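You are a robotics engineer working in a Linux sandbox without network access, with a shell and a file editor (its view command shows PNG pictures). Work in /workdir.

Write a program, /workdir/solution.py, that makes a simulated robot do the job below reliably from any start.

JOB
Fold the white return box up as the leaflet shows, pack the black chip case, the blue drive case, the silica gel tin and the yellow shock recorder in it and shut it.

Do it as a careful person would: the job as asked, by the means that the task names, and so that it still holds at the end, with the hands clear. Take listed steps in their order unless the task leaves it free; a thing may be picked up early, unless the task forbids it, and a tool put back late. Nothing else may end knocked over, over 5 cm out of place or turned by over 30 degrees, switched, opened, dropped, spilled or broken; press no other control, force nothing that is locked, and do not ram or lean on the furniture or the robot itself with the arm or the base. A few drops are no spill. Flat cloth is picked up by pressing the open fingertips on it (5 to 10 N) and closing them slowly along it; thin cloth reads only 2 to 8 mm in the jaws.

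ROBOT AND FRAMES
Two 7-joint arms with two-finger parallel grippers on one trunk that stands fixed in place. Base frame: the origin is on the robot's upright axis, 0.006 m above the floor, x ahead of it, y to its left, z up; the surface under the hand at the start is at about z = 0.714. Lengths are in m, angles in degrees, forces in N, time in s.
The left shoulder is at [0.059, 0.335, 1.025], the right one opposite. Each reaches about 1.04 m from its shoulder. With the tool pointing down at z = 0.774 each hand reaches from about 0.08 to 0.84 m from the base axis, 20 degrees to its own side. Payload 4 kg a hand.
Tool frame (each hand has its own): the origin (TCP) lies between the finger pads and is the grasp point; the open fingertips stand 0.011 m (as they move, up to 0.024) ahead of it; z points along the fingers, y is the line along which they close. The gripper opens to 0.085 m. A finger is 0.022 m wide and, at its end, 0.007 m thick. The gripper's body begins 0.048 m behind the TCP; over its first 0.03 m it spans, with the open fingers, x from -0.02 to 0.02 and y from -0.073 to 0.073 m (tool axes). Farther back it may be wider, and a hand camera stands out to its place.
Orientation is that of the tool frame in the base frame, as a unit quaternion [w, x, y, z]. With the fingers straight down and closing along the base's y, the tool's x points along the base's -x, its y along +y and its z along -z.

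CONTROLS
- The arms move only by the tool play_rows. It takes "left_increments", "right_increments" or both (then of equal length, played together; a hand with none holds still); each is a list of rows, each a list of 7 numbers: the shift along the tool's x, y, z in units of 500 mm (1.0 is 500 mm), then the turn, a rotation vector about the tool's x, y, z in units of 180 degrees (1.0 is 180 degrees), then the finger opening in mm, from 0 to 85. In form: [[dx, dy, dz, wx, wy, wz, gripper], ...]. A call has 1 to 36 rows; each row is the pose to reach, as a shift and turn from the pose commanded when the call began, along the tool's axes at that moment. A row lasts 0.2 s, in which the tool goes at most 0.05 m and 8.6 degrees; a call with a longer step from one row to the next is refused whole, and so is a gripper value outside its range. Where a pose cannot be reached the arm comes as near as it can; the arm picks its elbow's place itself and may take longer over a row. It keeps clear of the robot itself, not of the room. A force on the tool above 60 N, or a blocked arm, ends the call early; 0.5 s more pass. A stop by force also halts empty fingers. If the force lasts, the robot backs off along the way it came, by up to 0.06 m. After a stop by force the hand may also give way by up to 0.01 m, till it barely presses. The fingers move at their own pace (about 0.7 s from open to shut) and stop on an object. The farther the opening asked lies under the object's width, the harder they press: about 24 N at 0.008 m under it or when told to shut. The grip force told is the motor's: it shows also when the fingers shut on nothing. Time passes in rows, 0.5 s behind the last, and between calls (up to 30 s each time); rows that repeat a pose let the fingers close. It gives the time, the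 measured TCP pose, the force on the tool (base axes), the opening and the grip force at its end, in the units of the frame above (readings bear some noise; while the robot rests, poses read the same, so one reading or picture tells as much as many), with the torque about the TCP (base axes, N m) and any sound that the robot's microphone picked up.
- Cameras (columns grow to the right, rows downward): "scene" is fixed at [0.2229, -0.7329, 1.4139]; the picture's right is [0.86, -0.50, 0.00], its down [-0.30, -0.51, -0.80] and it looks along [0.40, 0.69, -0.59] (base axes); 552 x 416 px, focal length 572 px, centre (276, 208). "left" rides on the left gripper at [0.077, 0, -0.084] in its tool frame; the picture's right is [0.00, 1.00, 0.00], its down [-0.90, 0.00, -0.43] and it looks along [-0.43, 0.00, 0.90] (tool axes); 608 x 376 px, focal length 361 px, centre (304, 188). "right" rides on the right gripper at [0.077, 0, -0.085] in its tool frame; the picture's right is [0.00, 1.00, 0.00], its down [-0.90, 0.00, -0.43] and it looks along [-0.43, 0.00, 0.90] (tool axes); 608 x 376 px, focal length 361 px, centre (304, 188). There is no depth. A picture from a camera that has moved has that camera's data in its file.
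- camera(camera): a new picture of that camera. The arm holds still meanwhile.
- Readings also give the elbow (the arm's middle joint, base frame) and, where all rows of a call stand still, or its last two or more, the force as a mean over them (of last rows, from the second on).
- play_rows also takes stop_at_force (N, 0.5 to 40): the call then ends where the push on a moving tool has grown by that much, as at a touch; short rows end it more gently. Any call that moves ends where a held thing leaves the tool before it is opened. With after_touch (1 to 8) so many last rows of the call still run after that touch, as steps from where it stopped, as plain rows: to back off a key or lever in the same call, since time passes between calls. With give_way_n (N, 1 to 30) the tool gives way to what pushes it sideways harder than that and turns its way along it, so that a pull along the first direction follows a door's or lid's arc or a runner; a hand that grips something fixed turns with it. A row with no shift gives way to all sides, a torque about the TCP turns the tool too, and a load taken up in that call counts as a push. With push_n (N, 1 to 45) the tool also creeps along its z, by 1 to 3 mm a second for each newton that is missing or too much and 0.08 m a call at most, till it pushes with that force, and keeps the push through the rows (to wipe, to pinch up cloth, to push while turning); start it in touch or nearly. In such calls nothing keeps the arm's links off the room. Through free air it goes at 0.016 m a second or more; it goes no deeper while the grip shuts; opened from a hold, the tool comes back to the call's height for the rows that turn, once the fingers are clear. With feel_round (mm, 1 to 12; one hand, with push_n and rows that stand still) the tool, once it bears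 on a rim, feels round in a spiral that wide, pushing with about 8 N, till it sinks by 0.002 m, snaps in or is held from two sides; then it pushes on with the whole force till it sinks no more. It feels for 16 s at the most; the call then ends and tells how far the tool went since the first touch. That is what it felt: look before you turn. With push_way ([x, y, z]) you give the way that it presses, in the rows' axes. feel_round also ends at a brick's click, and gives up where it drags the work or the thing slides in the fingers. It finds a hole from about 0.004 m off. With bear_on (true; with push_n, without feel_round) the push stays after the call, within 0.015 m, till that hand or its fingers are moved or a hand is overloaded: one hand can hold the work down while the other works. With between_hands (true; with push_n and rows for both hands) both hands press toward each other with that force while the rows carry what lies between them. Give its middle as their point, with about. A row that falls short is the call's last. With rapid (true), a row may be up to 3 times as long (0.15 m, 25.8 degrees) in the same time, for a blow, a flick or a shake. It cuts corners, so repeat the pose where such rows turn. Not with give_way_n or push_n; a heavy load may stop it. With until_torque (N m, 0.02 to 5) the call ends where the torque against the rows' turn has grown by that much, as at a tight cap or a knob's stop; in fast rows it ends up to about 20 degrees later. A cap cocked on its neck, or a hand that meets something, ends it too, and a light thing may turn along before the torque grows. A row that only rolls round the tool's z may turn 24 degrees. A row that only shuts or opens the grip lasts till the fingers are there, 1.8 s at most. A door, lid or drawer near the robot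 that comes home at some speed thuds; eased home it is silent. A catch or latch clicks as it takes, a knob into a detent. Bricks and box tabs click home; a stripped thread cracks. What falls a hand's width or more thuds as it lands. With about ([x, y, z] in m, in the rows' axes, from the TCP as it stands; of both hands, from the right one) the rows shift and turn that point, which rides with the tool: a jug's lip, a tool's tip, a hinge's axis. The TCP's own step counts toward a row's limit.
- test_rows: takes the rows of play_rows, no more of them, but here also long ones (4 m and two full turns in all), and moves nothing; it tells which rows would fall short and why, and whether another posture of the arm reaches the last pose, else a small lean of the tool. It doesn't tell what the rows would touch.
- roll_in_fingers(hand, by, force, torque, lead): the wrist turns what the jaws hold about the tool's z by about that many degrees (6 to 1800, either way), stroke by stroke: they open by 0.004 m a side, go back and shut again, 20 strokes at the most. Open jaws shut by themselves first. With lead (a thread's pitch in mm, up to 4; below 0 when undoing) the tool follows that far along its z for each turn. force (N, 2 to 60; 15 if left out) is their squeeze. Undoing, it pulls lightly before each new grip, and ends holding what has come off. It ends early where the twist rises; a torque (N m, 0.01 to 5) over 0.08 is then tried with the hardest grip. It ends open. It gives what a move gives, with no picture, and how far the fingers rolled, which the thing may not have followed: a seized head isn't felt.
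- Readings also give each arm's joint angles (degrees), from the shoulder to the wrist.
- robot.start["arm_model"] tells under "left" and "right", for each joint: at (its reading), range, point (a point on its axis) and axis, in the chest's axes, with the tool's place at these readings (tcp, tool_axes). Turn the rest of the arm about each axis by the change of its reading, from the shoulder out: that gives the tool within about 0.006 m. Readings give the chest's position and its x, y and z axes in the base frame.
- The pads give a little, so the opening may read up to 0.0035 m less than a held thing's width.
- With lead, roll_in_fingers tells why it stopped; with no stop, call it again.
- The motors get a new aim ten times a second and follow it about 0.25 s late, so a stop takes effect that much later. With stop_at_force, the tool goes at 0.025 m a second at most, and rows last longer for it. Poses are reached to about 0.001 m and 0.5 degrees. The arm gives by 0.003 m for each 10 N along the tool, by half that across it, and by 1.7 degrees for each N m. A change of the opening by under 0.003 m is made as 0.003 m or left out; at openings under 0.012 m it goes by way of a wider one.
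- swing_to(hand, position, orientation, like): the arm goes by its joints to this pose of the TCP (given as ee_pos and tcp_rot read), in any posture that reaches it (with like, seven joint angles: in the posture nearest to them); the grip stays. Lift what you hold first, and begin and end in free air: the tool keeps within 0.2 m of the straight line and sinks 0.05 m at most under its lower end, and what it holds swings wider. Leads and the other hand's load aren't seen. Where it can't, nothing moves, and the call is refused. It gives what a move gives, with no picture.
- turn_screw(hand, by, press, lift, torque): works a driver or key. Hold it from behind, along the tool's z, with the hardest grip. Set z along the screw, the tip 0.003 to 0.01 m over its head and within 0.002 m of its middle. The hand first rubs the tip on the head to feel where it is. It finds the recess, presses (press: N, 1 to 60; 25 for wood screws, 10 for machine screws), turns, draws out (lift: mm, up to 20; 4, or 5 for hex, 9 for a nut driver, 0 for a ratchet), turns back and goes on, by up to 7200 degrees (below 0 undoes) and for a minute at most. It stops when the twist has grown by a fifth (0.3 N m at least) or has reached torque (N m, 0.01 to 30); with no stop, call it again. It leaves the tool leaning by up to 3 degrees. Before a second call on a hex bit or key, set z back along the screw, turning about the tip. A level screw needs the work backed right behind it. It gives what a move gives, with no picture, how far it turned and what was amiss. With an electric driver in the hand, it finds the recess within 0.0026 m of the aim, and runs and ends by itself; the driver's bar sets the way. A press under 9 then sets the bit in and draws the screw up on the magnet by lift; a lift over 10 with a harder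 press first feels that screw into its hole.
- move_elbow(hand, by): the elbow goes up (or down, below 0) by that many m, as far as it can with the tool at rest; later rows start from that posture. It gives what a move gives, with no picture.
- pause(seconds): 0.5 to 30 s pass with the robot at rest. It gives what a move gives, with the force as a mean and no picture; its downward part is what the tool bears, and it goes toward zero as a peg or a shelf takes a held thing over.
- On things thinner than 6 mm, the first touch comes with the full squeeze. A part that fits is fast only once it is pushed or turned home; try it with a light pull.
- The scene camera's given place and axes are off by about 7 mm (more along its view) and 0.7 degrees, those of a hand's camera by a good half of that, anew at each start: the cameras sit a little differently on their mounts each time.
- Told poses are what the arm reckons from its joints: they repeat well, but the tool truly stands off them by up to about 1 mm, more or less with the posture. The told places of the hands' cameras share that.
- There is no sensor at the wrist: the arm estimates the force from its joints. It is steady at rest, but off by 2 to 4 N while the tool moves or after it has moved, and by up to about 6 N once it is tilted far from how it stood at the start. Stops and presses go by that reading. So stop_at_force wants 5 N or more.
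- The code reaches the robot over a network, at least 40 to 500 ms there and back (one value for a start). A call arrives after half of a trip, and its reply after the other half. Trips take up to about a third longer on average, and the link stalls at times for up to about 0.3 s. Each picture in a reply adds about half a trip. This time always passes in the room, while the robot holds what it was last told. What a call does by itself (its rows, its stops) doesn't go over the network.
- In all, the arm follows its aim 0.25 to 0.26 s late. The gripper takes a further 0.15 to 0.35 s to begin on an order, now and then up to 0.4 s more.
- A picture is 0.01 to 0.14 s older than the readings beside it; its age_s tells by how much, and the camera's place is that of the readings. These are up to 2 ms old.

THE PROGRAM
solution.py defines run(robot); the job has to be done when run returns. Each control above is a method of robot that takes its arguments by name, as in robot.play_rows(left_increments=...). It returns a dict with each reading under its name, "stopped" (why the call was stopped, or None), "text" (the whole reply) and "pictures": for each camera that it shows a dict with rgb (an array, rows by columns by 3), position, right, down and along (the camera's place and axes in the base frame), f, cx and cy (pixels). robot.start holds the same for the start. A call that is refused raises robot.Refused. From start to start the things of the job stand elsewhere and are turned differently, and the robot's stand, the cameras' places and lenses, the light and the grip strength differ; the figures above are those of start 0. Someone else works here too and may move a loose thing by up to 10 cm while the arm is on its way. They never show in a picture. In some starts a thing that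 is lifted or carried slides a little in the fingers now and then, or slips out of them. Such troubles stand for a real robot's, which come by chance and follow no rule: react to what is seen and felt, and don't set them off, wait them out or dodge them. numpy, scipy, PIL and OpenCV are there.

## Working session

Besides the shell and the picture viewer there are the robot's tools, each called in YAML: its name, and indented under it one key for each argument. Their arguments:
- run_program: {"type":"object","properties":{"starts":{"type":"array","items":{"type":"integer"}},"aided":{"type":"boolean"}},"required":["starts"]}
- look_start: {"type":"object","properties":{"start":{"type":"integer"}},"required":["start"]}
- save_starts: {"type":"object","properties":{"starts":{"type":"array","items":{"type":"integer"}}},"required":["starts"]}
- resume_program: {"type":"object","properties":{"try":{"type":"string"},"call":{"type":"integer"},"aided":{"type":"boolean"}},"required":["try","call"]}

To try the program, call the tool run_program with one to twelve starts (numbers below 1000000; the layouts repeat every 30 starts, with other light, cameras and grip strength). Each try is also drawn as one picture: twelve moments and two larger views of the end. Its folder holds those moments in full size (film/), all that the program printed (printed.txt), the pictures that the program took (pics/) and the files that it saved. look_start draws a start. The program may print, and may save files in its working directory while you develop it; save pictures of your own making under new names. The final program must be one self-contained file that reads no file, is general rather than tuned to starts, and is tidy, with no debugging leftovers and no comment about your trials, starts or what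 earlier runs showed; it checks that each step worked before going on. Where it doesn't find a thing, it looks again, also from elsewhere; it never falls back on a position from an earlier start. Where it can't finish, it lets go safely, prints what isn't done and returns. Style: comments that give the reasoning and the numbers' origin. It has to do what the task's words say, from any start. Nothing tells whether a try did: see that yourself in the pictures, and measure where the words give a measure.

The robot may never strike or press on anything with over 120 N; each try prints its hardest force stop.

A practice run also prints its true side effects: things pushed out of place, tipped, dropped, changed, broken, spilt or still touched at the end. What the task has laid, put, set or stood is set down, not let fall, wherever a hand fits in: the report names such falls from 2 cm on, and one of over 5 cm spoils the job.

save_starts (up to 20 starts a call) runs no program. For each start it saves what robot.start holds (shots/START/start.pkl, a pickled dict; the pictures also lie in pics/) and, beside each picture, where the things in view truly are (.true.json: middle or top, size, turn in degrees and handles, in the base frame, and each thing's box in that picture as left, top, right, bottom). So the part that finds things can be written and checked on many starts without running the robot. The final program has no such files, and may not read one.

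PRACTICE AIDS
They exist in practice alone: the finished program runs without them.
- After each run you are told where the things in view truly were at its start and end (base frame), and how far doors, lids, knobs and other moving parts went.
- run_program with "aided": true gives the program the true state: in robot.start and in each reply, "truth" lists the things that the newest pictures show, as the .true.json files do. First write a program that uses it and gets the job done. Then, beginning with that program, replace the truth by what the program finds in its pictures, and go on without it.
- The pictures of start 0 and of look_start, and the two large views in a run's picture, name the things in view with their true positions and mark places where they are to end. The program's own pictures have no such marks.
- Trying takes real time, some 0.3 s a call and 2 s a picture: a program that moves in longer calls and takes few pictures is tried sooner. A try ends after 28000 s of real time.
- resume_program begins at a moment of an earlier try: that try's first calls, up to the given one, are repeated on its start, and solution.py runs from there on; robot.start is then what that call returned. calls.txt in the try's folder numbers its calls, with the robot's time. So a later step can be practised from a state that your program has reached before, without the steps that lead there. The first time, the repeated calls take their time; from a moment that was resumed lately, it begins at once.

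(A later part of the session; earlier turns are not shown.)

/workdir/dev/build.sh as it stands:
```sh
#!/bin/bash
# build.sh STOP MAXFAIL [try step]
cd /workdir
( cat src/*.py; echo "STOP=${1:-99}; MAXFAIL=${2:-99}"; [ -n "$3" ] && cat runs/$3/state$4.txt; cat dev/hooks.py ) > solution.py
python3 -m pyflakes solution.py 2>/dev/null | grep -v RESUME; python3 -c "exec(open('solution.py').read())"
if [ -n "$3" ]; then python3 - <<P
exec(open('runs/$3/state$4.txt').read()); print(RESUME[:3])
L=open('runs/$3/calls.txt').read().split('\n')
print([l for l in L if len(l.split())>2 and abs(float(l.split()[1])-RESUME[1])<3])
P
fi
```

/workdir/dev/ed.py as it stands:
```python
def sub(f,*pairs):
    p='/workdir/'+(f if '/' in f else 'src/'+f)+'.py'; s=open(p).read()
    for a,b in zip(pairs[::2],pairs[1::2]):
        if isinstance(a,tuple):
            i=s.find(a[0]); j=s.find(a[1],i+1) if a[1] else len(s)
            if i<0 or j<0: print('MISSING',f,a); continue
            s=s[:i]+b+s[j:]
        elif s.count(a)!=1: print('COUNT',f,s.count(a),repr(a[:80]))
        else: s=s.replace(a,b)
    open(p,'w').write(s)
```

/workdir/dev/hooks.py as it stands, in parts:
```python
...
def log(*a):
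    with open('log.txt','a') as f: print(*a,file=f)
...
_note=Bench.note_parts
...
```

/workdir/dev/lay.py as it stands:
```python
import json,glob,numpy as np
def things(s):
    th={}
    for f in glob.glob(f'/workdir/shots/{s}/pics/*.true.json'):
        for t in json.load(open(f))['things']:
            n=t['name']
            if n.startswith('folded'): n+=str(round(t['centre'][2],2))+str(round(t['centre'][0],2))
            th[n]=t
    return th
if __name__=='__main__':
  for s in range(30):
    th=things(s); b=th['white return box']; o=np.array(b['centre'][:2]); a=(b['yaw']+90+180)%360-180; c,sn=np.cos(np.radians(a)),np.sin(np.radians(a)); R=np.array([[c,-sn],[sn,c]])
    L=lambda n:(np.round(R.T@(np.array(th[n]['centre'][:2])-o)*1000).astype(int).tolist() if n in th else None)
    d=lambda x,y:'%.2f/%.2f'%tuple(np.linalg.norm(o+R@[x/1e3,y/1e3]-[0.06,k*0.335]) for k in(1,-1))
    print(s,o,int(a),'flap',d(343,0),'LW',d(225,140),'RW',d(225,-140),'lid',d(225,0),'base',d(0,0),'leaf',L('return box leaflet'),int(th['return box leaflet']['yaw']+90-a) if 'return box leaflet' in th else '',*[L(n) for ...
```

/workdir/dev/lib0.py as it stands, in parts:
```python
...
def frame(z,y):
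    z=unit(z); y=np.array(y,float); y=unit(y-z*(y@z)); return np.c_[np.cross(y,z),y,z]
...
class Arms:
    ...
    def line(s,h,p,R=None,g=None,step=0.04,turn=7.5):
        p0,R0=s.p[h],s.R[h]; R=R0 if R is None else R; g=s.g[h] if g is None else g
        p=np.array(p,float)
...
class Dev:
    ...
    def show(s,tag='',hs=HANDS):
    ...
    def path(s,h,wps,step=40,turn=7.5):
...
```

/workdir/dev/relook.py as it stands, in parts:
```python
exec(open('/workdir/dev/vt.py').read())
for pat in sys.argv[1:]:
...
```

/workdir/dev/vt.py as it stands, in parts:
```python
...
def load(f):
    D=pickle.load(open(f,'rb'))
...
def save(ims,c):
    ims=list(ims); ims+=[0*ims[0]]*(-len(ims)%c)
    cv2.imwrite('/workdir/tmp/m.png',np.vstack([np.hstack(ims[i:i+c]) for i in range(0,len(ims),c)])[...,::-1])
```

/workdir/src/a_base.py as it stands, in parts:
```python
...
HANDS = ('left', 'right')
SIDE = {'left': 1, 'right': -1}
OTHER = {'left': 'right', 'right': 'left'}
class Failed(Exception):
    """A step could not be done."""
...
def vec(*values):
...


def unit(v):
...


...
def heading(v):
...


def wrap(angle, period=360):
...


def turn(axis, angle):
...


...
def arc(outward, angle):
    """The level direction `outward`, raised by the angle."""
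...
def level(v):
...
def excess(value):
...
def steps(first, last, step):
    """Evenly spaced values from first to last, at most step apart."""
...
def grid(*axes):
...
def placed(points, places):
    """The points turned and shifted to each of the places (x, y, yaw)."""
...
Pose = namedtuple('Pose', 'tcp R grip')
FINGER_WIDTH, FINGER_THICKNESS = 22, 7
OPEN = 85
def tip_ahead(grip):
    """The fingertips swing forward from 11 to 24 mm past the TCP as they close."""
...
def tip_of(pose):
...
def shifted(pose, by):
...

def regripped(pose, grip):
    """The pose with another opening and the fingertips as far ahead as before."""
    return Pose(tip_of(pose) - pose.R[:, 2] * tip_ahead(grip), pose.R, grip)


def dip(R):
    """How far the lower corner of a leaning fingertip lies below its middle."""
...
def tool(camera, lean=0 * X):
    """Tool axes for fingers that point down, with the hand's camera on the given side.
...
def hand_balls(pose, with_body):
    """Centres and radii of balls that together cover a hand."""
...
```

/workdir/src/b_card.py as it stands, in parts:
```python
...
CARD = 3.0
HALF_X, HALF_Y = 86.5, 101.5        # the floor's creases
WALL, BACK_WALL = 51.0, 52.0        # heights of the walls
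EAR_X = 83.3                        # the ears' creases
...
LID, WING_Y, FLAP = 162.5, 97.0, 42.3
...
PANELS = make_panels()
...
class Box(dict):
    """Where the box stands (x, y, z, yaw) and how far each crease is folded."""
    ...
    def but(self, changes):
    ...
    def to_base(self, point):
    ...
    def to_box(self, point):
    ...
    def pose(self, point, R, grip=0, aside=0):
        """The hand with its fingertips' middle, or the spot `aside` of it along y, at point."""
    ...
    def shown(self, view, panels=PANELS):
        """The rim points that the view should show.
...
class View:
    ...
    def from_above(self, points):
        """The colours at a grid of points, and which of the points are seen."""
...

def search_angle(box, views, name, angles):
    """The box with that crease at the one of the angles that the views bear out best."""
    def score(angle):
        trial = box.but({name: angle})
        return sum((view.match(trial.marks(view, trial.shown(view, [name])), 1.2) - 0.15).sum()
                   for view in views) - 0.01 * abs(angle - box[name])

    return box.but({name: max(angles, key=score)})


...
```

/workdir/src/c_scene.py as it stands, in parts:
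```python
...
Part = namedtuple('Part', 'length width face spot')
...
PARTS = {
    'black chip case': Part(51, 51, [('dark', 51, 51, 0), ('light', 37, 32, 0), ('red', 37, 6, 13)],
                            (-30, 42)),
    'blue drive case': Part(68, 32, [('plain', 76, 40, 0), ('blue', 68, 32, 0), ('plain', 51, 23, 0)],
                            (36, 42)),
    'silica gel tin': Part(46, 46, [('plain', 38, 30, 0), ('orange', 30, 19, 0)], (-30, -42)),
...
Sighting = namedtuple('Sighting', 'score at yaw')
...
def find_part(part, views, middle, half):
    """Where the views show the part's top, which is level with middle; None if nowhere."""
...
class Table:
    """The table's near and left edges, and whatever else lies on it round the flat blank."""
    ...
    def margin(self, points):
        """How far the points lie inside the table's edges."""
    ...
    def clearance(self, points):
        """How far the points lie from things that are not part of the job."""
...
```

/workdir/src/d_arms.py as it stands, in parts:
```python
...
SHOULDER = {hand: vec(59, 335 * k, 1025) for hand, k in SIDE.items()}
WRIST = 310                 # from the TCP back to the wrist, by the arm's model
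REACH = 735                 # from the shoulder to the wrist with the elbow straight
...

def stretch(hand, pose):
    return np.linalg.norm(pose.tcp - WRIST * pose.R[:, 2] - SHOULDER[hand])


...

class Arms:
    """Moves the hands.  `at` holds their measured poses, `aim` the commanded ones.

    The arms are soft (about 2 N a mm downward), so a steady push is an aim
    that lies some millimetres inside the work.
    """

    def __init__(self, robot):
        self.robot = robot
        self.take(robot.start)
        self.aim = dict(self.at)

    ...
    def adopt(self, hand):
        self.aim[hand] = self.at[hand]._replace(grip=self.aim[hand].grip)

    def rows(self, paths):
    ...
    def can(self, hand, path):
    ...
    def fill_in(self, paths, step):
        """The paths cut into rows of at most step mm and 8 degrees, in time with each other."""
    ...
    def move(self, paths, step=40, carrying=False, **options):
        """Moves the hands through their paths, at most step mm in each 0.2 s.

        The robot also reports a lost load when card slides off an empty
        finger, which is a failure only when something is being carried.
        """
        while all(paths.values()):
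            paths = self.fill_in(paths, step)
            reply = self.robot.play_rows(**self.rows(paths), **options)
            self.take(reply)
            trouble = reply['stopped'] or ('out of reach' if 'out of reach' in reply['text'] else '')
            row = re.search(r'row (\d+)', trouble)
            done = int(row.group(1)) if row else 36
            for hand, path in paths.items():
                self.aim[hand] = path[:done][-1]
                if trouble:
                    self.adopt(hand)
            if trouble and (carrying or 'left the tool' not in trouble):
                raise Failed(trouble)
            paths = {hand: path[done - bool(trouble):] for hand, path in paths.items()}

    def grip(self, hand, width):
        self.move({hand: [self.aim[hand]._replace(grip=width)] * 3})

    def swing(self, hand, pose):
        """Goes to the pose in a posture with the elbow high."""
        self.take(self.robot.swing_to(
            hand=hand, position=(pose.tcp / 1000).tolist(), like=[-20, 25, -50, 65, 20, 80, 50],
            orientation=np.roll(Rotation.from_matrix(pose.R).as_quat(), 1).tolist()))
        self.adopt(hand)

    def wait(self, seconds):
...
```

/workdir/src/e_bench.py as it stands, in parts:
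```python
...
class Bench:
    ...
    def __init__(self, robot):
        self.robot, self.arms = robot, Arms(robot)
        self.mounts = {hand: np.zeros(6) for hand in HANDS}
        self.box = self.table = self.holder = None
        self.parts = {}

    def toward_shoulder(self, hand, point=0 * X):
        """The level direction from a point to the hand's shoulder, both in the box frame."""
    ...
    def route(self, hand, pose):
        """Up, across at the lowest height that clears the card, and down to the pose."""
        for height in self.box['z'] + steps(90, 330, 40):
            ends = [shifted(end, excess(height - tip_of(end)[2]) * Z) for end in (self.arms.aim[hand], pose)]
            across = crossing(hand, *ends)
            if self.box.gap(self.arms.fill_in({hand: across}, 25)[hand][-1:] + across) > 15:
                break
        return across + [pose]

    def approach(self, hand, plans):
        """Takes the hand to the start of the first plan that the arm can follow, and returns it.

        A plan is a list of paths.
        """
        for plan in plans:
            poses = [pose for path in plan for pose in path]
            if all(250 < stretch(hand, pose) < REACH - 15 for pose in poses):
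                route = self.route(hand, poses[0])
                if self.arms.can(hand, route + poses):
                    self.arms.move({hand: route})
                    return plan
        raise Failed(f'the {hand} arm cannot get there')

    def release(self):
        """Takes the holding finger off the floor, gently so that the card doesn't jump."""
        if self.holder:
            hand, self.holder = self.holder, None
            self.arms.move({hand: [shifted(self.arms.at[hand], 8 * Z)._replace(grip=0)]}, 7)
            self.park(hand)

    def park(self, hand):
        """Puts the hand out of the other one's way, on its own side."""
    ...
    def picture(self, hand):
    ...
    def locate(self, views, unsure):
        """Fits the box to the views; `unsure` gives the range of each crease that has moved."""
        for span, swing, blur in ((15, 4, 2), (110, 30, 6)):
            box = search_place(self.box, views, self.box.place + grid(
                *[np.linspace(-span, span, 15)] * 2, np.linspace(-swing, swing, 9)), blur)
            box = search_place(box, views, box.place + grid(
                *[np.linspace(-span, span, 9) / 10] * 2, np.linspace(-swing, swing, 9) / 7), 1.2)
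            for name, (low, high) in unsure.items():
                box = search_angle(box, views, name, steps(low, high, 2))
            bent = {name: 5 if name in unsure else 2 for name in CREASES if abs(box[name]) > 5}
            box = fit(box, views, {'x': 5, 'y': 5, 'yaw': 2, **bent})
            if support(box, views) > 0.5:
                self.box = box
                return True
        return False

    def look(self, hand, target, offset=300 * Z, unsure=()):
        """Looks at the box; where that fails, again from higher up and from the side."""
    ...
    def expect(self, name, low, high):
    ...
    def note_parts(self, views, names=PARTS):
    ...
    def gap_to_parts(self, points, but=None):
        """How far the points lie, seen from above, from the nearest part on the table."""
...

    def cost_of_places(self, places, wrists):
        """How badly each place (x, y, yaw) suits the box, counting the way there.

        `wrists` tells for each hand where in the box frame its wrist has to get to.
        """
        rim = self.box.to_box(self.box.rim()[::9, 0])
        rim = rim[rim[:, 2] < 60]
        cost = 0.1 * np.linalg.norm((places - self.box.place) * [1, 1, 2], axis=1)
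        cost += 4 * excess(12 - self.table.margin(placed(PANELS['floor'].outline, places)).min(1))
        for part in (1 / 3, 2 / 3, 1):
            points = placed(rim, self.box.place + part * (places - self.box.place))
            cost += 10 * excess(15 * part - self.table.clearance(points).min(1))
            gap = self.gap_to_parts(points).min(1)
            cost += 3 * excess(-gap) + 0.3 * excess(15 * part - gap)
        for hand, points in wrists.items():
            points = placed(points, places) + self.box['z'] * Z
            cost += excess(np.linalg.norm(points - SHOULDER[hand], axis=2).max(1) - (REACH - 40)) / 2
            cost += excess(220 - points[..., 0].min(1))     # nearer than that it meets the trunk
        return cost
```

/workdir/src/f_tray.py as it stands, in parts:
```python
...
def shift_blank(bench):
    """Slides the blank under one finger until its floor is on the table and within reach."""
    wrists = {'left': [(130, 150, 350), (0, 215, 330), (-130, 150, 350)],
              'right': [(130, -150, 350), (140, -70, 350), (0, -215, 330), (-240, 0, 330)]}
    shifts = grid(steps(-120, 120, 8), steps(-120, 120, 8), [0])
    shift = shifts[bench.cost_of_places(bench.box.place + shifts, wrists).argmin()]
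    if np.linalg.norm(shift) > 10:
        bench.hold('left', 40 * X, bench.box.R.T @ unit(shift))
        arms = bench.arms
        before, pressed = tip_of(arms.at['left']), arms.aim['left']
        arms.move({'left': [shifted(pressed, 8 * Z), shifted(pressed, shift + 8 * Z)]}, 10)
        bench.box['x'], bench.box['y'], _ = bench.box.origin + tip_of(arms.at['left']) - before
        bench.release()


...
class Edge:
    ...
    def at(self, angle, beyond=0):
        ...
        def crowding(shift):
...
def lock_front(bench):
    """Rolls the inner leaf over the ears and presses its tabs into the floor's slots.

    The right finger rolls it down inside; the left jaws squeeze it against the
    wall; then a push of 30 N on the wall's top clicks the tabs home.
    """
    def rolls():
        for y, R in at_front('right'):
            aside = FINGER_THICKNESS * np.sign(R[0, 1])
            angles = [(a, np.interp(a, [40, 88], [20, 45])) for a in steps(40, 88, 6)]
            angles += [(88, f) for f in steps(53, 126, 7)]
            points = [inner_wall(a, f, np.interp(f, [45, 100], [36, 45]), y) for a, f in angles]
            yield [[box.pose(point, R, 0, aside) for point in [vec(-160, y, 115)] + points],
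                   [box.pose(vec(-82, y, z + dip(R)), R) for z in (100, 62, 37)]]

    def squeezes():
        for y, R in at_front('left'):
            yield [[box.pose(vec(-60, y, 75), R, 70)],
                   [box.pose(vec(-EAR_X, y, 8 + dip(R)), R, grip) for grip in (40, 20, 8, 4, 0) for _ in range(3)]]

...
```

```bash
cd /workdir && python3 - <<'P'
import sys; sys.path.insert(0,'dev')
from lay import *
for s in range(30):
    th=things(s); b=th['white return box']; l=th.get('return box leaflet')
    print(s,[int(1e3*x) for x in b['centre'][:2]],int(b['yaw']+90), l and ([int(1e3*x) for x in l['centre'][:2]],int(l['yaw'])), [[int(1e3*x) for x in th[n]['centre'][:2]] for n in('black chip case','blue drive case','silica gel tin','yellow shock recorder') if n in th])
print(l)
P
```

```text
0 [490, 116] 20 None [[264, -30], [385, -71], [480, -89], [584, -86]]
1 [486, 100] 14 None [[339, -102], [448, -104], [687, -11], [613, -62]]
2 [455, 93] -18 None [[319, -86], [407, -105], [521, -130], [585, -141]]
3 [450, 243] -10 None [[288, -21], [377, 20], [462, 34], [628, 2]]
4 [531, 104] -5 None [[387, -111], [495, -119], [649, -119], [732, -121]]
5 [500, 42] 55 None [[585, -192], [666, -93], [781, -54], [785, 101]]
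6 [568, 93] -9 ([822, -355], -101) [[329, -13], [664, -119], [426, -119], [543, -117]]
7 [472, -26] 2 ([807, -439], -96) [[285, -227], [394, -236], [530, -228], [636, -230]]
8 [539, -33] 5 None [[242, -51], [336, -213], [500, -235], [595, -239]]
9 [556, 113] -2 None [[338, -32], [348, -108], [461, -129], [649, -109]]
10 [543, 109] -11 None [[374, -109], [453, -127], [569, -141], [340, -20]]
11 [575, 105] 26 None [[363, -136], [374, -63], [616, -93], [734, -123]]
12 [550, 95] 40 None [[512, -158], [582, -145], [705, -75], [833, -59]]
13 [502, -2] 61 None [[652, -205], [705, -131], [762, -54], [811, 36]]
14 [390, 91] -10 None [[361, -172], [597, -115], [699, -74], [474, -137]]
15 [623, 98] 66 None [[659, -163], [745, -102], [789, -23], [835, 63]]
16 [498, 75] 21 None [[616, -90], [523, -127], [782, -39], [702, -63]]
17 [470, 129] 12 None [[406, -107], [505, -125], [590, -80], [660, -59]]
18 [419, 103] 11 None [[414, -125], [502, -97], [596, -110], [675, -42]]
19 [563, 111] 25 None [[489, -150], [594, -133], [666, -79], [781, -31]]
20 [566, 117] 39 None [[558, -153], [752, -54], [666, -88], [829, -13]]
21 [452, 122] 25 None [[322, -115], [436, -115], [703, -103], [623, -104]]
22 [400, 240] 24 None [[457, 31], [717, 155], [541, 65], [650, 110]]
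23 [451, 92] 2 None [[413, -126], [549, -134], [334, -114], [638, -97]]
24 [544, 75] 67 None [[617, -181], [684, -85], [724, -28], [781, 84]]
25 [470, 92] 25 None [[416, -175], [503, -124], [647, -91], [743, -10]]
26 [409, 83] 17 None [[340, -150], [456, -136], [549, -124], [646, -87]]
27 [543, 144] 33 None [[374, -74], [474, -84], [609, -66], [694, -59]]
28 [506, 147] 15 None [[358, -43], [490, -63], [628, -64], [705, -72]]
29 [486, 40] 66 None [[662, -89], [632, -161], [532, -185], [767, 106]]
None
```

```bash
cd /workdir && cat dev/vt.py; ls runs/049_start5 | tr '\n' ' '; cat > dev/t7.py <<'P'
exec(open('/workdir/dev/vt.py').read())
import glob
ims=[]
for f in sys.argv[1:]:
    D=load(sorted(glob.glob('runs/'+f+'/parts*.pkl'))[0]); b=Box(D['after'])
    T=Table(b,D['V'],[Sighting(1,1e3*np.array(t['centre']),0) for n,t in D['things'].items() if n in PARTS])
    pts=grid(np.arange(1100,150,-3.),np.arange(550,-550,-3.),[b['z']]).reshape(317,-1,3)
    im=np.zeros(pts.shape,np.float32)
    for v in D['V']:
        rgb,seen=v.from_above(pts); im[seen]=rgb[seen]
    m=T.clearance(pts)==0; im[m&~ndimage.binary_erosion(m)]=(255,0,0)
    im=im.astype(np.uint8).copy()
    for x in range(200,1100,200): cv2.line(im,(0,(1100-x)//3),(400,(1100-x)//3),(0,160,0))
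    for y in range(-400,500,200): cv2.line(im,((550-y)//3,0),((550-y)//3,400),(0,160,0) if y else (0,255,255))
    cv2.putText(im,f[9:],(5,20),0,0.7,(255,255,0),2); ims.append(im)
from PIL import Image
while len(ims)%3: ims.append(0*im)
Image.fromarray(np.vstack([np.hstack(ims[i:i+3]) for i in range(0,len(ims),3)])).save('tmp/m.png')
P
python3 dev/t7.py 052_start0 052_start15 049_start5 049_start11 049_start22 049_start2
```

```text
import pickle,time,sys,glob
for _f in sorted(glob.glob('/workdir/src/*.py')): exec(compile(open(_f).read(),_f,'exec'))
np.set_printoptions(precision=2,suppress=True,linewidth=200)
SH={'left side':'LS','right side':'RS','left front ear':'LFE','right front ear':'RFE','left back ear':'LBE','right back ear':'RBE','front wall':'FW','wall top':'WT','inner wall':'IW','back wall':'BW','lid':'LID','left wing':'LW','right wing':'RW','flap':'FL'}
def load(f):
    D=pickle.load(open(f,'rb'))
    D['V']=[View(p,h,{k:Pose(*x) for k,x in ps.items()},D['mounts'][h]) for p,h,ps in D['views']]
    return D
def draw(box,v,s=1.5):
    im=cv2.resize(v.rgb.astype('u1'),None,fx=s,fy=s,interpolation=cv2.INTER_CUBIC)
    if box is None: return im
    i=box.shown(v); m=box.marks(v,i); p=m.pixels; o=v.misses(m,2)
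    for q,k in zip(p,o): cv2.circle(im,tuple(np.rint(((q+.5)*s-.5)*4).astype(int)),5,(0,255,0) if np.isfinite(k) else (255,0,0),-1,cv2.LINE_AA,2)
    return im
def save(ims,c):
    ims=list(ims); ims+=[0*ims[0]]*(-len(ims)%c)
    cv2.imwrite('/workdir/tmp/m.png',np.vstack([np.hstack(ims[i:i+c]) for i in range(0,len(ims),c)])[...,::-1])
calls.txt data.pkl film film.png log.txt pics printed.txt solution.py state.txt Traceback (most recent call last):
  File "/workdir/dev/t7.py", line 5, in <module>
    D=load(sorted(glob.glob('runs/'+f+'/parts*.pkl'))[0]); b=Box(D['after'])
           ~~~~~~~~~~~~~~~~~~~~~~~~~~~~~~~~~~~~~~~~~~^^^
IndexError: list index out of range
```

View /workdir/tmp/m.png

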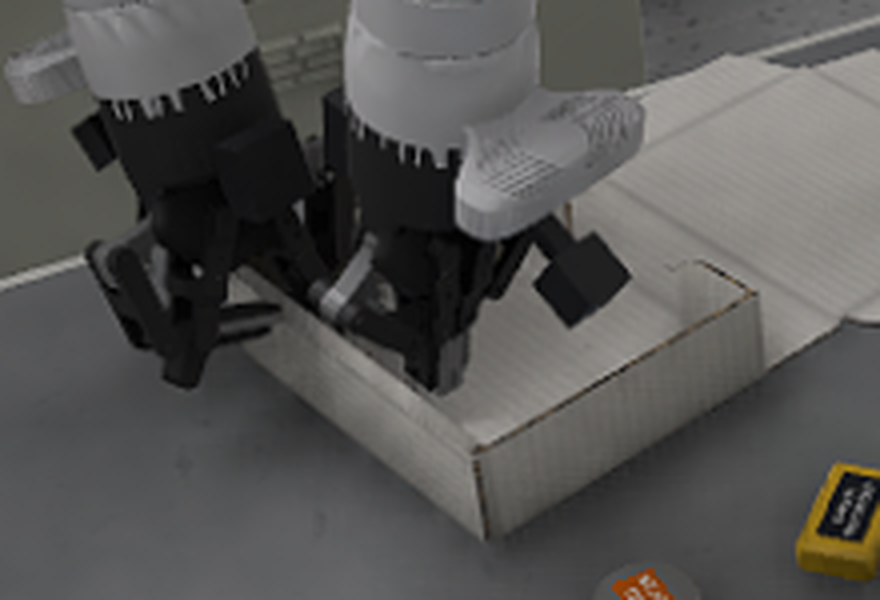

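```bash
cd /workdir && sed -i 's/len(ims)%3/len(ims)%2/; s/ims\[i:i+3\]/ims[i:i+2]/; s/len(ims),3)/len(ims),2)/' dev/t7.py && python3 dev/t7.py 052_start0 052_start15 052_start3 052_start2 && echo ok
```

```text
ok
```

View /workdir/tmp/m.png

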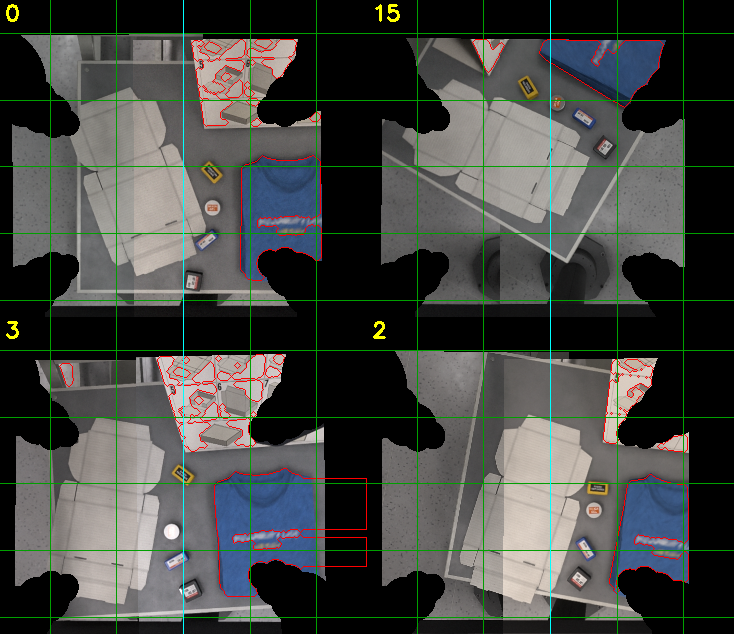

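```bash
cd /workdir && cat > tmp/p.py <<'P'
import sys; sys.path.insert(0,'dev')
from ed import sub
sub('a_base',('def regripped','def dip'),'''def opened(pose, grip):
    return pose._replace(grip=grip)


def backed(pose, distance):
    return shifted(pose, -distance * pose.R[:, 2])


''')
sub('b_card',
'''def search_angle(box, views, name, angles):
    """The box with that crease at the one of the angles that the views bear out best."""
''','''def carried_by(name, but):
    """The panel and those that hang on it, as far as the creases in `but`."""
    return [name] + [further for child, panel in PANELS.items() if panel.parent == name and child not in but
                     for further in carried_by(child, but)]


def search_angle(box, views, name, angles, panels):
    """The box with that crease at the angle at which the views bear these panels out best."""
''','trial.shown(view, [name])','trial.shown(view, panels)')
sub('d_arms',
('def stretch','class Arms'),'''def wrist_of(pose):
    return backed(pose, WRIST).tcp


def stretch(hand, pose):
    return np.linalg.norm(wrist_of(pose) - SHOULDER[hand])


def strain(hand, wrists):
    """How far these places of the wrist lie beyond easy reach, or too near the trunk."""
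    return (excess(np.linalg.norm(wrists - SHOULDER[hand], axis=-1) - (REACH - 40)) / 2
            + excess(220 - wrists[..., 0]))


def lean_and_roll(hand, pose, last_joint=0):
    """The tool's lean as a rotation vector, and its camera's heading once it stands upright.

    The last joint ends where the camera points at the elbow, about 20 degrees
    outside the shoulder, so the heading is counted from the opposite side.
    """
    lean = unit(np.cross(-Z, pose.R[:, 2])) * np.arccos(np.clip(-pose.R[2, 2], -1, 1))
    near = heading(pose.tcp - SHOULDER[hand]) - (20 + last_joint) * SIDE[hand]
    return lean, near + wrap(heading(pose.R[:, 0] @ cv2.Rodrigues(lean)[0]) - near)


def crossing(hand, first, last, last_joint):
    """Poses along a straight line, rolling the way that the last joint allows."""
    (lean, roll), (last_lean, last_roll) = lean_and_roll(hand, first, last_joint), lean_and_roll(hand, last)
    count = 2 + int(max(abs(last_roll - roll) / 45, np.linalg.norm(last.tcp - first.tcp) / 50))
    return [Pose(first.tcp + t * (last.tcp - first.tcp),
                 cv2.Rodrigues(lean + t * (last_lean - lean))[0]
                 @ turn(Z, roll + t * (last_roll - roll)) @ tool(X),
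                 last.grip if t else first.grip) for t in np.linspace(0, 1, count)]


''',
'''        self.robot = robot
        self.take(robot.start)''','''        self.robot, self.clicks = robot, 0
        self.take(robot.start)''',
'''for hand in HANDS}

    def adopt''','''for hand in HANDS}
        self.last_joint = {hand: reply[hand + '_joint angles'][-1] for hand in HANDS}
        self.clicks += reply['text'].count('click')

    def adopt''',
'self.at[hand]._replace(grip=self.aim[hand].grip)','opened(self.at[hand], self.aim[hand].grip)',
('        The robot also reports a lost','    def swing'),'''        The robot also reports a lost load when card slides off an empty
        finger, which is a failure only when something is being carried.
        A stop takes the push off both hands, so the idle one has to press anew.
        """
        while all(paths.values()):
            paths = self.fill_in(paths, step)
            reply = self.robot.play_rows(**self.rows(paths), **options)
            self.take(reply)
            trouble = reply['stopped'] or ('out of reach' if 'out of reach' in reply['text'] else '')
            row = re.search(r'row (\\d+)', trouble)
            done = int(row.group(1)) if row else 36
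            idle = {hand: [aim] for hand, aim in self.aim.items() if hand not in paths}
            self.aim.update({hand: path[:done][-1] for hand, path in paths.items()})
            if trouble:
                for hand in HANDS if reply['stopped'] else paths:
                    self.adopt(hand)
                if carrying or 'left the tool' not in trouble:
                    raise Failed(trouble)
                if idle:
                    self.move(idle, 5)
            paths = {hand: path[done - bool(trouble):] for hand, path in paths.items()}

    def grip(self, hand, width):
        self.move({hand: [opened(self.aim[hand], width)] * 3})

''')
sub('e_bench',
'''            across = crossing(hand, *ends)
            if self.box.gap(self.arms.fill_in({hand: across}, 25)[hand][-1:] + across) > 15:''',
'''            across = crossing(hand, *ends, self.arms.last_joint[hand])
            if self.box.gap(across) > 15:''',
('        A plan is a list of paths.','    def release'),'''        A plan is a list of paths.  An elbow that has drifted may rule them all
        out; then the arm takes a fresh posture high above the card and tries again.
        """
        plans = [plan for plan in plans if all(250 < stretch(hand, pose) < REACH - 15 for pose in sum(plan, []))]
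        for afresh in (False, True):
            if afresh and plans:
                self.unwind(hand)
            for plan in plans:
                route = self.route(hand, plan[0][0])
                if self.arms.can(hand, route + sum(plan, [])):
                    self.arms.move({hand: route})
                    return plan
        raise Failed(f'the {hand} arm cannot get there')

    def unwind(self, hand):
        k, aim, height = SIDE[hand], self.arms.aim[hand], self.box.rim()[:, 0, 2].max() + 110
        self.arms.move({hand: [shifted(aim, excess(height - aim.tcp[2]) * Z)]})
        self.arms.swing(hand, Pose(vec(450, 300 * k, height + 60), tool(-k * Y, 20 * k * Y), aim.grip))

''',
"shifted(self.arms.at[hand], 8 * Z)._replace(grip=0)","opened(shifted(self.arms.at[hand], 8 * Z), 0)",
"steps(low, high, 2))","steps(low, high, 2), carried_by(name, unsure))",
('    def cost_of_places',''),'''    def crowding(self, pose, but):
        """How near the hand comes to the card, the other parts and whatever else is on the table.

        The heights of those other things aren't known, so they count less higher up.
        """
        balls, radii = hand_balls(pose, with_body=True)
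        heights = balls[:, 2] - radii - self.box['z']
        return (excess(6 - self.box.gap([pose]))
                + excess(6 + radii - self.gap_to_parts(balls, but))[heights < PART_HEIGHT + 6].max(initial=0)
                + (excess(radii - self.table.clearance(balls)) * np.interp(heights, [30, 60], [1, 0.1])).max())

    def cost_of_places(self, places, wrists, overhang):
        """How badly each place (x, y, yaw) suits the box, counting the way there.

        `wrists` tells for each hand where in the box frame its wrist has to get to.
        """
        rim = self.box.to_box(self.box.rim()[::9, 0])
        cost = 0.1 * np.linalg.norm((places - self.box.place) * [1, 1, 2], axis=1)
        cost += 4 * excess(-overhang - self.table.margin(placed(PANELS['floor'].outline, places)).min(1))
        for part in (1 / 3, 2 / 3, 1):
            points = placed(rim, self.box.place + part * (places - self.box.place))
            cost += 10 * excess(15 * part - self.table.clearance(points).min(1))
            gap = self.gap_to_parts(points).min(1)
            cost += 3 * excess(-gap) + 0.3 * excess(15 * part - gap)
        return cost + sum(strain(hand, placed(points, places) + self.box['z'] * Z).max(1)
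                          for hand, points in wrists.items())


''')
sub('f_tray',
'shifts, wrists)','shifts, wrists, -12)',
('    The right finger rolls it down','    def rolls'),'''    The right finger rolls it down inside and the left jaws squeeze it against
    the wall.  Then both hands push it down, harder each time, till both tabs have clicked.
    """
''',
"for z in (100, 62, 37)]]","for z in (100, 56)]]",
('            yield [[box.pose(vec(-60, y, 75), R, 70)],',''),'''            # The outer pad stays at the wall while the jaws close, so that the box isn't shoved.
            yield [[box.pose(vec(-60, y, 75), R, 70)],
                   [box.pose(vec(min(-88.5 + max(grip, 10) / 2, -60), y, 8 + dip(R)), R, grip)
                    for grip in (70, 52, 40, 28, 20, 14, 8, 0) for _ in range(2)]]

    arms, box = bench.arms, bench.box
    roll, on_top = bench.approach('right', rolls())
    arms.move({'right': roll}, 12)
    box.update({'front wall': 90, 'wall top': 63, 'inner wall': 63})
    bench.release()
    _, squeeze = bench.approach('left', squeezes())
    arms.move({'left': squeeze[:1]}, 12)
    arms.move({'left': squeeze}, 4)
    arms.move({'right': on_top}, 20)
    for depth in (14, 18, 22):
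        if arms.clicks < 2:
            arms.move({'left': [shifted(squeeze[-1], -depth * Z)] * 6,
                       'right': [shifted(on_top[-1], -depth * Z)] * 6}, 3)
            arms.move({'left': [opened(squeeze[-1], 20)] * 3 + squeeze[-1:] * 3, 'right': on_top[-1:] * 6}, 8)
    arms.grip('left', 40)
    arms.move({'right': [shifted(on_top[-1], -18 * Z)] * 6}, 3)
    arms.move({'right': on_top[::-1]}, 10)
    box.update({'wall top': 90, 'inner wall': 90})
    bench.park('left')
    if arms.clicks < 2:
        raise Failed('the tabs have not clicked')


''')
P
python3 tmp/p.py
cat > src/g_pack.py <<'P'
# -------------------------------------------------------------------- packing
# The flap will sweep down to x = -60 and the wings to y = 92, so the parts keep inside that.

SPOTS = grid([-28, 38], [-39, 39], [CARD])
OVER_THE_WALLS = 66 * Z
Way = namedtuple('Way', 'cost hand pick put')


def gripping(foot, closing, lean, width):
    """The hand round a part, closing along that heading and leaning across it."""
    camera = turn(Z, closing) @ Y
    R = tool(camera, lean * camera)
    return Pose(foot + 12 * level(R[:, 2]) + (2.5 + dip(R)) * Z - tip_ahead(width) * R[:, 2], R, width)


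def in_box(bench, name):
    return (abs(bench.box.to_box(bench.parts[name].at)[:2]) < [HALF_X - 10, HALF_Y - 10]).all()


def ways_to_pack(bench, name, spot):
    """The ways to take the part and set it down at that spot, best first."""
    def cost(hand, pose, play):
        return strain(hand, wrist_of(pose)) * 2 + bench.crowding(opened(pose, min(pose.grip + play, OPEN)), name)

    part, sighting, box = PARTS[name], bench.parts[name], bench.box
    foot = level(sighting.at) + (box['z'] + CARD * in_box(bench, name)) * Z
    ways = []
    for hand in HANDS:
        for across, lean in grid(range(0, 360, 30 if part.round else 90), [0, -12, 12, -24, 24, -36]):
            pick = gripping(foot, sighting.yaw + across, lean, part.width if across % 180 else part.length)
            if stretch(hand, pick) > REACH - 15:
                continue
            picking = cost(hand, pick, 20) + abs(lean) / 6 + excess(pick.grip - 51) / 3 + 3 * (hand == 'left')
            for closing in range(0, 360, 90):
                put = gripping(box.to_base(spot), box['yaw'] + closing, lean, pick.grip)
                lengthwise = (closing - across) % 180 == 0
                rolls = [lean_and_roll(hand, pose)[1] for pose in (pick, put)]
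                ways.append(Way(picking + cost(hand, put, 8) + abs(rolls[1] - rolls[0]) / 60
                                + excess(np.abs(rolls).max() - 100) / 20
                                + lengthwise * excess(part.length - 51) * (1 if spot[0] < 0 else 0.2),
                                hand, pick, put))
    return sorted(ways, key=lambda way: way.cost)


def plan_packing(bench, name):
    """The ways to pack this part at the spot that leaves the best ones for the others."""
    waiting = [other for other in bench.parts if other not in bench.packed]
    free = [k for k in range(len(SPOTS)) if k not in bench.packed.values()]
    ways = [[ways_to_pack(bench, other, SPOTS[k]) for k in free] for other in waiting]
    _, choices = linear_sum_assignment([[each[0].cost if each else 1000 for each in row] for row in ways])
    choice = choices[waiting.index(name)]
    if not ways[waiting.index(name)][choice]:
        raise Failed(f'the {name} is out of reach')
    return free[choice], ways[waiting.index(name)][choice]


def survey(bench, name):
    """Looks at the box and the parts from high up, and from elsewhere until that part is seen."""
    for hand, target in (('right', vec(0, -110, 0)), ('left', vec(0, -40, 0)),
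                         ('right', vec(-150, -150, 0)), ('right', vec(120, -200, 0))):
        bench.park(OTHER[hand])
        view = bench.view(hand, target, 430 * Z)
        bench.locate([view], {})
        if name in bench.note_parts([view]):
            return
    raise Failed(f'the {name} is not found')


def look_at_part(bench, hand, name, foot):
    """Finds the part near that place, from where the hand is; tells how far off it lies."""
    sighting = find_part(PARTS[name], [bench.picture(hand)], foot + PART_HEIGHT * Z, 90)
    if not sighting:
        raise Failed(f'the {name} is not where it should be')
    bench.parts[name] = sighting
    return level(sighting.at - foot)


def pack(bench, name):
    """Carries the part just over the walls and sets it down on the box's floor."""
    def plan(way):
        pick, put, shut = way.pick, way.put, way.pick.grip - 8
        swing = lean_and_roll(hand, put)[1] - lean_and_roll(hand, pick)[1]
        wide = opened(pick, min(pick.grip + 20, OPEN))
        return [[shifted(wide, OVER_THE_WALLS)], [wide], [pick],
                [Pose(pick.tcp + t * level(put.tcp - pick.tcp) + OVER_THE_WALLS, turn(Z, t * swing) @ pick.R, shut)
                 for t in np.linspace(0, 1, 5)], [opened(put, shut)]]

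    arms = bench.arms
    survey(bench, name)
    spot, ways = plan_packing(bench, name)
    hand, planned = ways[0].hand, bench.parts[name]
    bench.park(OTHER[hand])
    _, (wide,), (pick,), carry, down = bench.approach(hand, [plan(way) for way in ways[:20] if way.hand == hand])
    off = look_at_part(bench, hand, name, planned.at - PART_HEIGHT * Z)
    turned = not PARTS[name].round and abs(wrap(bench.parts[name].yaw - planned.yaw, 180)) > 10
    if np.linalg.norm(off) > 10 or turned:
        raise Failed(f'the {name} has been moved')
    arms.move({hand: [shifted(wide, off + 25 * Z), shifted(wide, off)]}, 14)
    arms.grip(hand, carry[0].grip)
    if not -5 < arms.at[hand].grip - pick.grip < 4:
        raise Failed(f'the {name} is not in the jaws')
    arms.move({hand: carry}, 30, carrying=True)
    arms.move({hand: [shifted(down[0], 12 * Z), shifted(down[0], 6 * Z)] + down}, 20, carrying=True)
    arms.grip(hand, pick.grip + 8)
    arms.move({hand: [shifted(arms.aim[hand], 90 * Z)]}, 25)
    if np.linalg.norm(look_at_part(bench, hand, name, bench.box.to_base(SPOTS[spot]))) > 10:
        raise Failed(f'the {name} is not in its place')
    bench.packed[name] = spot


P
cat > src/h_lid.py <<'P'
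# -------------------------------------------------------------------- the lid

UPRIGHT = (72, 18)      # back wall and lid while the wings are bent


def on_lid(wall, lid, distance, y=0, inward=0):
    """A point on the lid, or that far off it, with the back wall and the lid at these angles."""
    return (vec(HALF_X, y, CARD / 2) + BACK_WALL * arc(X, wall) + distance * arc(X, wall + lid)
            + inward * arc(X, wall + lid + 90))


def lid_angles(box):
    return vec(box['back wall'], box['lid'])


def pinch(bench, hand, thickness):
    """Shuts the jaws on card of that thickness."""
    bench.arms.grip(hand, 0)
    if not -2.2 < bench.arms.at[hand].grip - thickness < 5:
        raise Failed(f'the {hand} jaws have missed the card')


def let_off(bench, hand):
    bench.arms.grip(hand, 26)
    bench.arms.move({hand: [backed(bench.arms.aim[hand], 60)]}, 25)


def grip_front(bench, stances):
    """The right jaws take the front wall, in the first stance (camera's side, lean) that they can."""
    grips = [opened(bench.box.pose(vec(-EAR_X, -68, 36), tool(camera, -lean * Y)), 36) for camera, lean in stances]
    _, grip = bench.approach('right', [[[backed(grip, 70)], [grip]] for grip in grips])
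    bench.arms.move({'right': grip}, 18)
    pinch(bench, 'right', 10)


def slide_tray(bench, wrists):
    """Slides the tray by its front wall to where the wrists can get to these points of the box frame."""
    box, grip = bench.box, bench.arms.aim['right']
    tip, R = box.to_box(tip_of(grip)), box.R.T @ grip.R
    wrists = {**wrists, 'right': wrists.get('right', []) + [box.to_box(wrist_of(grip))]}
    places = box.place + grid(steps(-180, 180, 15), steps(-180, 180, 15), steps(-66, 42, 6))
    # Outside 5 to 25 degrees the hands' last joints come near their ends.
    costs = bench.cost_of_places(places, wrists, 20) + excess(abs(places[:, 2] - 15) - 10) / 2
    for place in places[np.argsort(costs)[:200:10]]:
        way = [box.but(dict(zip(('x', 'y', 'yaw'), box.place + t * (place - box.place))))
               for t in np.linspace(0, 1, 16)]
        path = [between.pose(tip, R) for between in way]
        if bench.arms.can('right', path):
            bench.arms.move({'right': path}, 10)
            bench.box = way[-1]
            return


def look_at_lid(bench):
    bench.look('left', vec(90, 30, 40), vec(-90, 110, 330), {'back wall': (0, 80)})


def raise_lid(bench):
    """Tips the tray so that a finger gets under the lid, and holds the back wall upright for 10 s."""
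    def tipped(angle, press=0):
        edge, R = box.to_base((-88, 0, 0)), turn(box.R @ Y, -angle)
        return Pose(edge + R @ (grip.tcp - edge) - press * Z, R @ grip.R, 0)

    def plans():
        # The finger bears on the left wing, so near its crease that this doesn't bend.
        lift = [on_lid(a, 0, np.interp(a, [20, 90], [88, 110]), np.interp(a, [20, 70], [122, 112]),
                       np.interp(a, [20, 90], [-25, -8.5])) for a in steps(24, 90, 6)]
        lift += [on_lid(90, a, 110, 112, -8.5) for a in steps(7, 28, 7)]
        ease = [on_lid(a, (a - 50) * 0.7, 110, np.interp(a, [62, 86], [135, 114]), -12) for a in steps(86, 62, 4)]
        for lean in (0, -12, -24):
            yield [[box.pose(point, tool(-Y, 30 * Y + lean * X)) for point in path] for path in (
                [(225, 168, 12)], [(225, 130, 12)], [(225, 122, 25)], lift, ease + [ease[-1] + vec(10, 70, 0)])]

    arms = bench.arms
    bench.parts.clear()
    bench.park('left')
    bench.look('right', vec(0, -20, 0))
    grip_front(bench, [(camera, lean) for lean in (20, 0) for camera in (Y, -Y)])
    slide_tray(bench, {'left': [(225, 297, 301), (45, 280, 450)]})
    look_at_lid(bench)
    box, grip = bench.box, arms.aim['right']
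    _, under, take, lift, ease = bench.approach('left', plans())
    arms.move({'right': [tipped(a) for a in steps(2, 10, 2)]})
    arms.move({'left': under}, 15)
    arms.move({'left': take, 'right': [tipped(0, 7)]}, 3)
    arms.move({'left': lift})
    arms.wait(10)
    arms.move({'left': ease})
    arms.move({'right': [grip]}, 4)
    box.update({'back wall': 40, 'lid': 10})
    look_at_lid(bench)
    bench.expect('back wall', 30, 70)


def wing_grip(box, hand, angle, grip=0, lid=UPRIGHT, distance=130, beyond=32):
    """The hand over a wing at that angle, leaning out along it so as to clear the flap."""
    side = SIDE[hand] * Y
    R = turn(Z, SIDE[hand] * angle)
    return opened(box.pose(on_lid(*lid, distance) + WING_Y * side + beyond * R @ side,
                           R @ tool(-side, 25 * side)), grip)


def flap_grip(box, angle, grip=0, lid=UPRIGHT):
    """The hand over the flap at that angle, its fingertips 10 mm from the crease."""
    along = sum(lid) + angle
    return opened(box.pose(on_lid(*lid, LID, 35) + 10 * arc(X, along), tool(-Y, (90 - along) * X)), grip)


def bend_wings_and_flap(bench):
    """Stands the lid upright by its left wing, and bends each wing and the flap in the jaws."""
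    def roll(hand, first, last):
        return [wing_grip(box, hand, a) for a in steps(first, last, 7)]

    def leave_wing(hand):
        """Creases have some 8 degrees of friction: let go from the bent side, a wing stays square."""
        arms.grip(hand, 24)
        arms.move({hand: [wing_grip(box, hand, 100, 24, distance=160, beyond=75)]})
        box[hand + ' wing'] = 91

    arms = bench.arms
    slide_tray(bench, {'left': [(184, 270, 420), (13, -57, 480), (-136, 35, 247), (92, 141, 347)],
                       'right': [(-83, -281, 291), (87, -270, 483), (13, 57, 480), (-227, 0, 360)]})
    look_at_lid(bench)
    box, rest = bench.box, lid_angles(bench.box)
    _, straddle, stand, _ = bench.approach('left', [[
        [wing_grip(box, 'left', 0, 70, rest, 108, 90)], [wing_grip(box, 'left', 0, 70, rest, 108)],
        [shifted(wing_grip(box, 'left', 0, 70 - 50 * t, rest + t * (UPRIGHT - rest), 108 + 22 * t),
                 -10 * t * box.R @ X) for t in np.linspace(0, 1, 10)], roll('left', 0, 156)]])
    arms.move({'left': straddle}, 20)
    arms.move({'left': stand + [wing_grip(box, 'left', 0)]})
    pinch(bench, 'left', CARD)
    box['back wall'], box['lid'] = UPRIGHT
    let_off(bench, 'right')
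    _, straddle, _ = bench.approach('right', [[
        [wing_grip(box, 'right', 0, 50, distance=170, beyond=70)], [wing_grip(box, 'right', 0, 50)],
        roll('right', 0, 156)]])
    arms.move({'right': straddle}, 20)
    pinch(bench, 'right', CARD)
    # Past 70 degrees the hands would meet, so they go on in turn.
    arms.move({hand: roll(hand, 0, 70) for hand in HANDS})
    for hand, back in (('right', 70), ('left', 100)):
        arms.move({hand: roll(hand, 70, 156)})
        arms.wait(15)
        arms.move({hand: roll(hand, 156, back)})
    leave_wing('left')

    _, straddle = bench.approach('left', [[[backed(flap_grip(box, 0, 60), 65)], [flap_grip(box, 0, 60)]]])
    arms.move({'left': straddle}, 20)
    pinch(bench, 'left', CARD)
    arms.move({'right': roll('right', 70, 100)})
    leave_wing('right')
    bench.look('right', vec(-20, -20, 30), vec(-90, -140, 270))
    grip_front(bench, [(-Y, 38), (-Y, 28)])
    # With the lid leaning back, the hand can bend the flap that far and still point downward.
    box, leaning = bench.box, vec(48, 12)
    arms.move({'left': [flap_grip(box, 60 * t, 0, UPRIGHT + t * (leaning - UPRIGHT)) for t in np.linspace(0.1, 1, 12)]
               + [flap_grip(box, a, 0, leaning) for a in steps(67, 109, 7)]})
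    arms.wait(10)
    arms.move({'left': [flap_grip(box, a, 0, leaning) for a in steps(102, 63, 7)]})
    let_off(bench, 'left')
    box.update({'back wall': 46, 'lid': 11, 'flap': 63})
    bench.look('left', vec(90, 30, 40), vec(-90, 110, 330), {'back wall': (20, 80), 'flap': (0, 100)})
    bench.expect('flap', 50, 100)


def lower_lid(bench):
    """The left finger swings the lid forward, till the flap hangs just over the front wall."""
    def behind(wall, lid, gap=0, y=78):
        return bench.box.pose(on_lid(wall, lid, 60, y, -8.5 - gap), tool(-Y, 45 * Y))

    arms, rest = bench.arms, lid_angles(bench.box)
    arms.move({'right': [shifted(arms.aim['right'], -6 * Z)]}, 3)
    _, push = bench.approach('left', [[
        [behind(*rest, 22, 150)],
        [behind(*(rest + t * ((90, 25) - rest)), excess(22 - 44 * t)) for t in np.linspace(0, 1, 10)]
        + [behind(90, a) for a in steps(30, 45, 5)]]])
    arms.move({'left': push})
    let_off(bench, 'right')
    arms.move({'left': [behind(90, a) for a in steps(45, 66, 5)]})
    bench.box.update({'back wall': 90, 'lid': 62})
    bench.look('right', vec(-30, -20, 50), vec(-110, -130, 250), {'lid': (40, 85)})
    arms.move({'left': [behind(90, 70)]}, 4)


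def shut_lid(bench):
    """Tucks the flap in behind the front wall and presses the lid down flush.

    One right fingertip bends the flap in and draws it down, while the left
    hand backs the box.  Then the right hand rocks about that fingertip, so
    that the other one comes down on the lid.
    """
    def tucking(point, lean):
        return box.pose(point, tool(camera, -lean * X), 50, -25 * camera[1])

    def on_flap(lid, flap):
        return on_lid(90, lid, LID) + 24 * arc(X, 90 + lid + flap) + CARD / 2 * arc(X, lid + flap)

    def backing(x, z=44):
        return box.pose(vec(x + FINGER_THICKNESS, 0, z), tool(-Y, 25 * Y))

    lower_lid(bench)
    arms, box, camera = bench.arms, bench.box, -Y
    # Lid, flap, and how far each hand aims past its place to make up for the arms' give.
    stages = ((69, 72, 1), (70, 82, 2), (71, 92, 3), (71, 100, 4), (75, 100, 4), (79, 100, 4), (80.5, 98, 4))
    _, touch, tuck = bench.approach('right', [[
        [tucking(on_flap(67, 63) + 50 * Z, 30)], [tucking(on_flap(68, 63), 30)],
        [tucking(on_flap(lid, flap) + give * X, 30) for lid, flap, give in stages]]])
    arms.move({'right': touch}, 10)
    arms.move({'left': [shifted(arms.aim['left'], box.R @ vec(5, 0, 25))]}, 8)
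    arms.move({'left': [backing(110, 100), backing(110)]})
    arms.move({'left': [backing(92)]}, 5)
    arms.move({'right': tuck[:4], 'left': [backing(92 - give) for *_, give in stages[:4]]}, 3)
    arms.move({'right': tuck[4:], 'left': [backing(92 - give) for *_, give in stages[4:]]}, 3)
    rocks = ((22, 4), (16, 2), (10, 0), (5, -2), (0, -4), (-4, -4))
    pivot = vec(on_flap(80.5, 98)[0], 0, 57)
    arms.move({'right': [tucking(pivot + give * X, lean) for lean, give in rocks],
               'left': [backing(92 - excess(give)) for _, give in rocks]}, 3)
    arms.wait(5)
    arms.move({'right': [shifted(arms.aim['right'], 25 * Z)], 'left': [backing(110)]}, 5)
    box.update({'back wall': 89, 'lid': 91, 'flap': 88})
    bench.park('left')
    bench.look('right', vec(0, 0, 50), vec(-110, -130, 250), {'lid': (20, 96)})
    bench.expect('lid', 86, 96)
    bench.park('right')


P
cat > tmp/p.py <<'P'
import sys; sys.path.insert(0,'dev')
from ed import sub
sub('a_base','from scipy.spatial.distance','from scipy.optimize import linear_sum_assignment\nfrom scipy.spatial.distance')
sub('c_scene',("# spot: where","HUES"),'''Part = namedtuple('Part', 'length width round face')
PART_HEIGHT = 17
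PARTS = {
    'black chip case': Part(51, 51, False, [('dark', 51, 51, 0), ('light', 37, 32, 0), ('red', 37, 6, 13)]),
    'blue drive case': Part(68, 32, False, [('plain', 76, 40, 0), ('blue', 68, 32, 0), ('plain', 51, 23, 0)]),
    'silica gel tin': Part(46, 46, True, [('plain', 38, 30, 0), ('orange', 30, 19, 0)]),
    'yellow shock recorder': Part(60, 36, False,
                                  [('plain', 68, 44, 0), ('yellow', 60, 36, 0), ('plain', 43, 21, 0)]),
}
''')
sub('e_bench','        self.parts = {}\n','        self.parts, self.packed = {}, {}\n',
('    def note_parts','    def gap_to_parts'),'''    def note_parts(self, views):
        """Notes where the parts are, and tells which ones the views show."""
        sightings = {name: find_part(part, views, self.box.origin + PART_HEIGHT * Z, 480)
                     for name, part in PARTS.items()}
        seen = {name: sighting for name, sighting in sightings.items() if sighting}
        self.parts.update(seen)
        return seen

''')
sub('z_run','''lock_front),
''','''lock_front),
    *((f'packing the {name}', pack, name) for name in PARTS),
    ('raising the back wall and the lid', raise_lid),
    ('folding the wings and the flap', bend_wings_and_flap),
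    ('shutting the lid', shut_lid),
''')
sub('dev/hooks',"    _note(s,views,*a)\n","    seen=_note(s,views,*a)\n","parts{NOW['pic']:03d}.pkl\",'wb'))\n","parts{NOW['pic']:03d}.pkl\",'wb'))\n    return seen\n",
"for n,x in s.parts.items()])","for n,x in seen.items()])",
"log('    test',re.sub(r'row [\\d, ]+\\(','(',r['text'])[:130])","log('    test',r['text'].replace(' hand would fall short','').replace(' at its end (1 is at the shoulder)','')[:100],v(NOW['j'][list(kw)[0][:-11]]))",
"    NOW['fresh']=fresh\n","    NOW['fresh']=fresh\n    if 'left_joint angles' in r: NOW['j']={h:r[h+'_joint angles'] for h in HANDS}\n",
"if h+'_increments' in kw:","if h+'_increments' in kw or r.get('stopped'):",
"g{p.grip:.0f}","g{p.grip:.{int(p.grip<12)}f}")
P
python3 tmp/p.py; dev/build.sh 99 0
```

```text
(no output)
```

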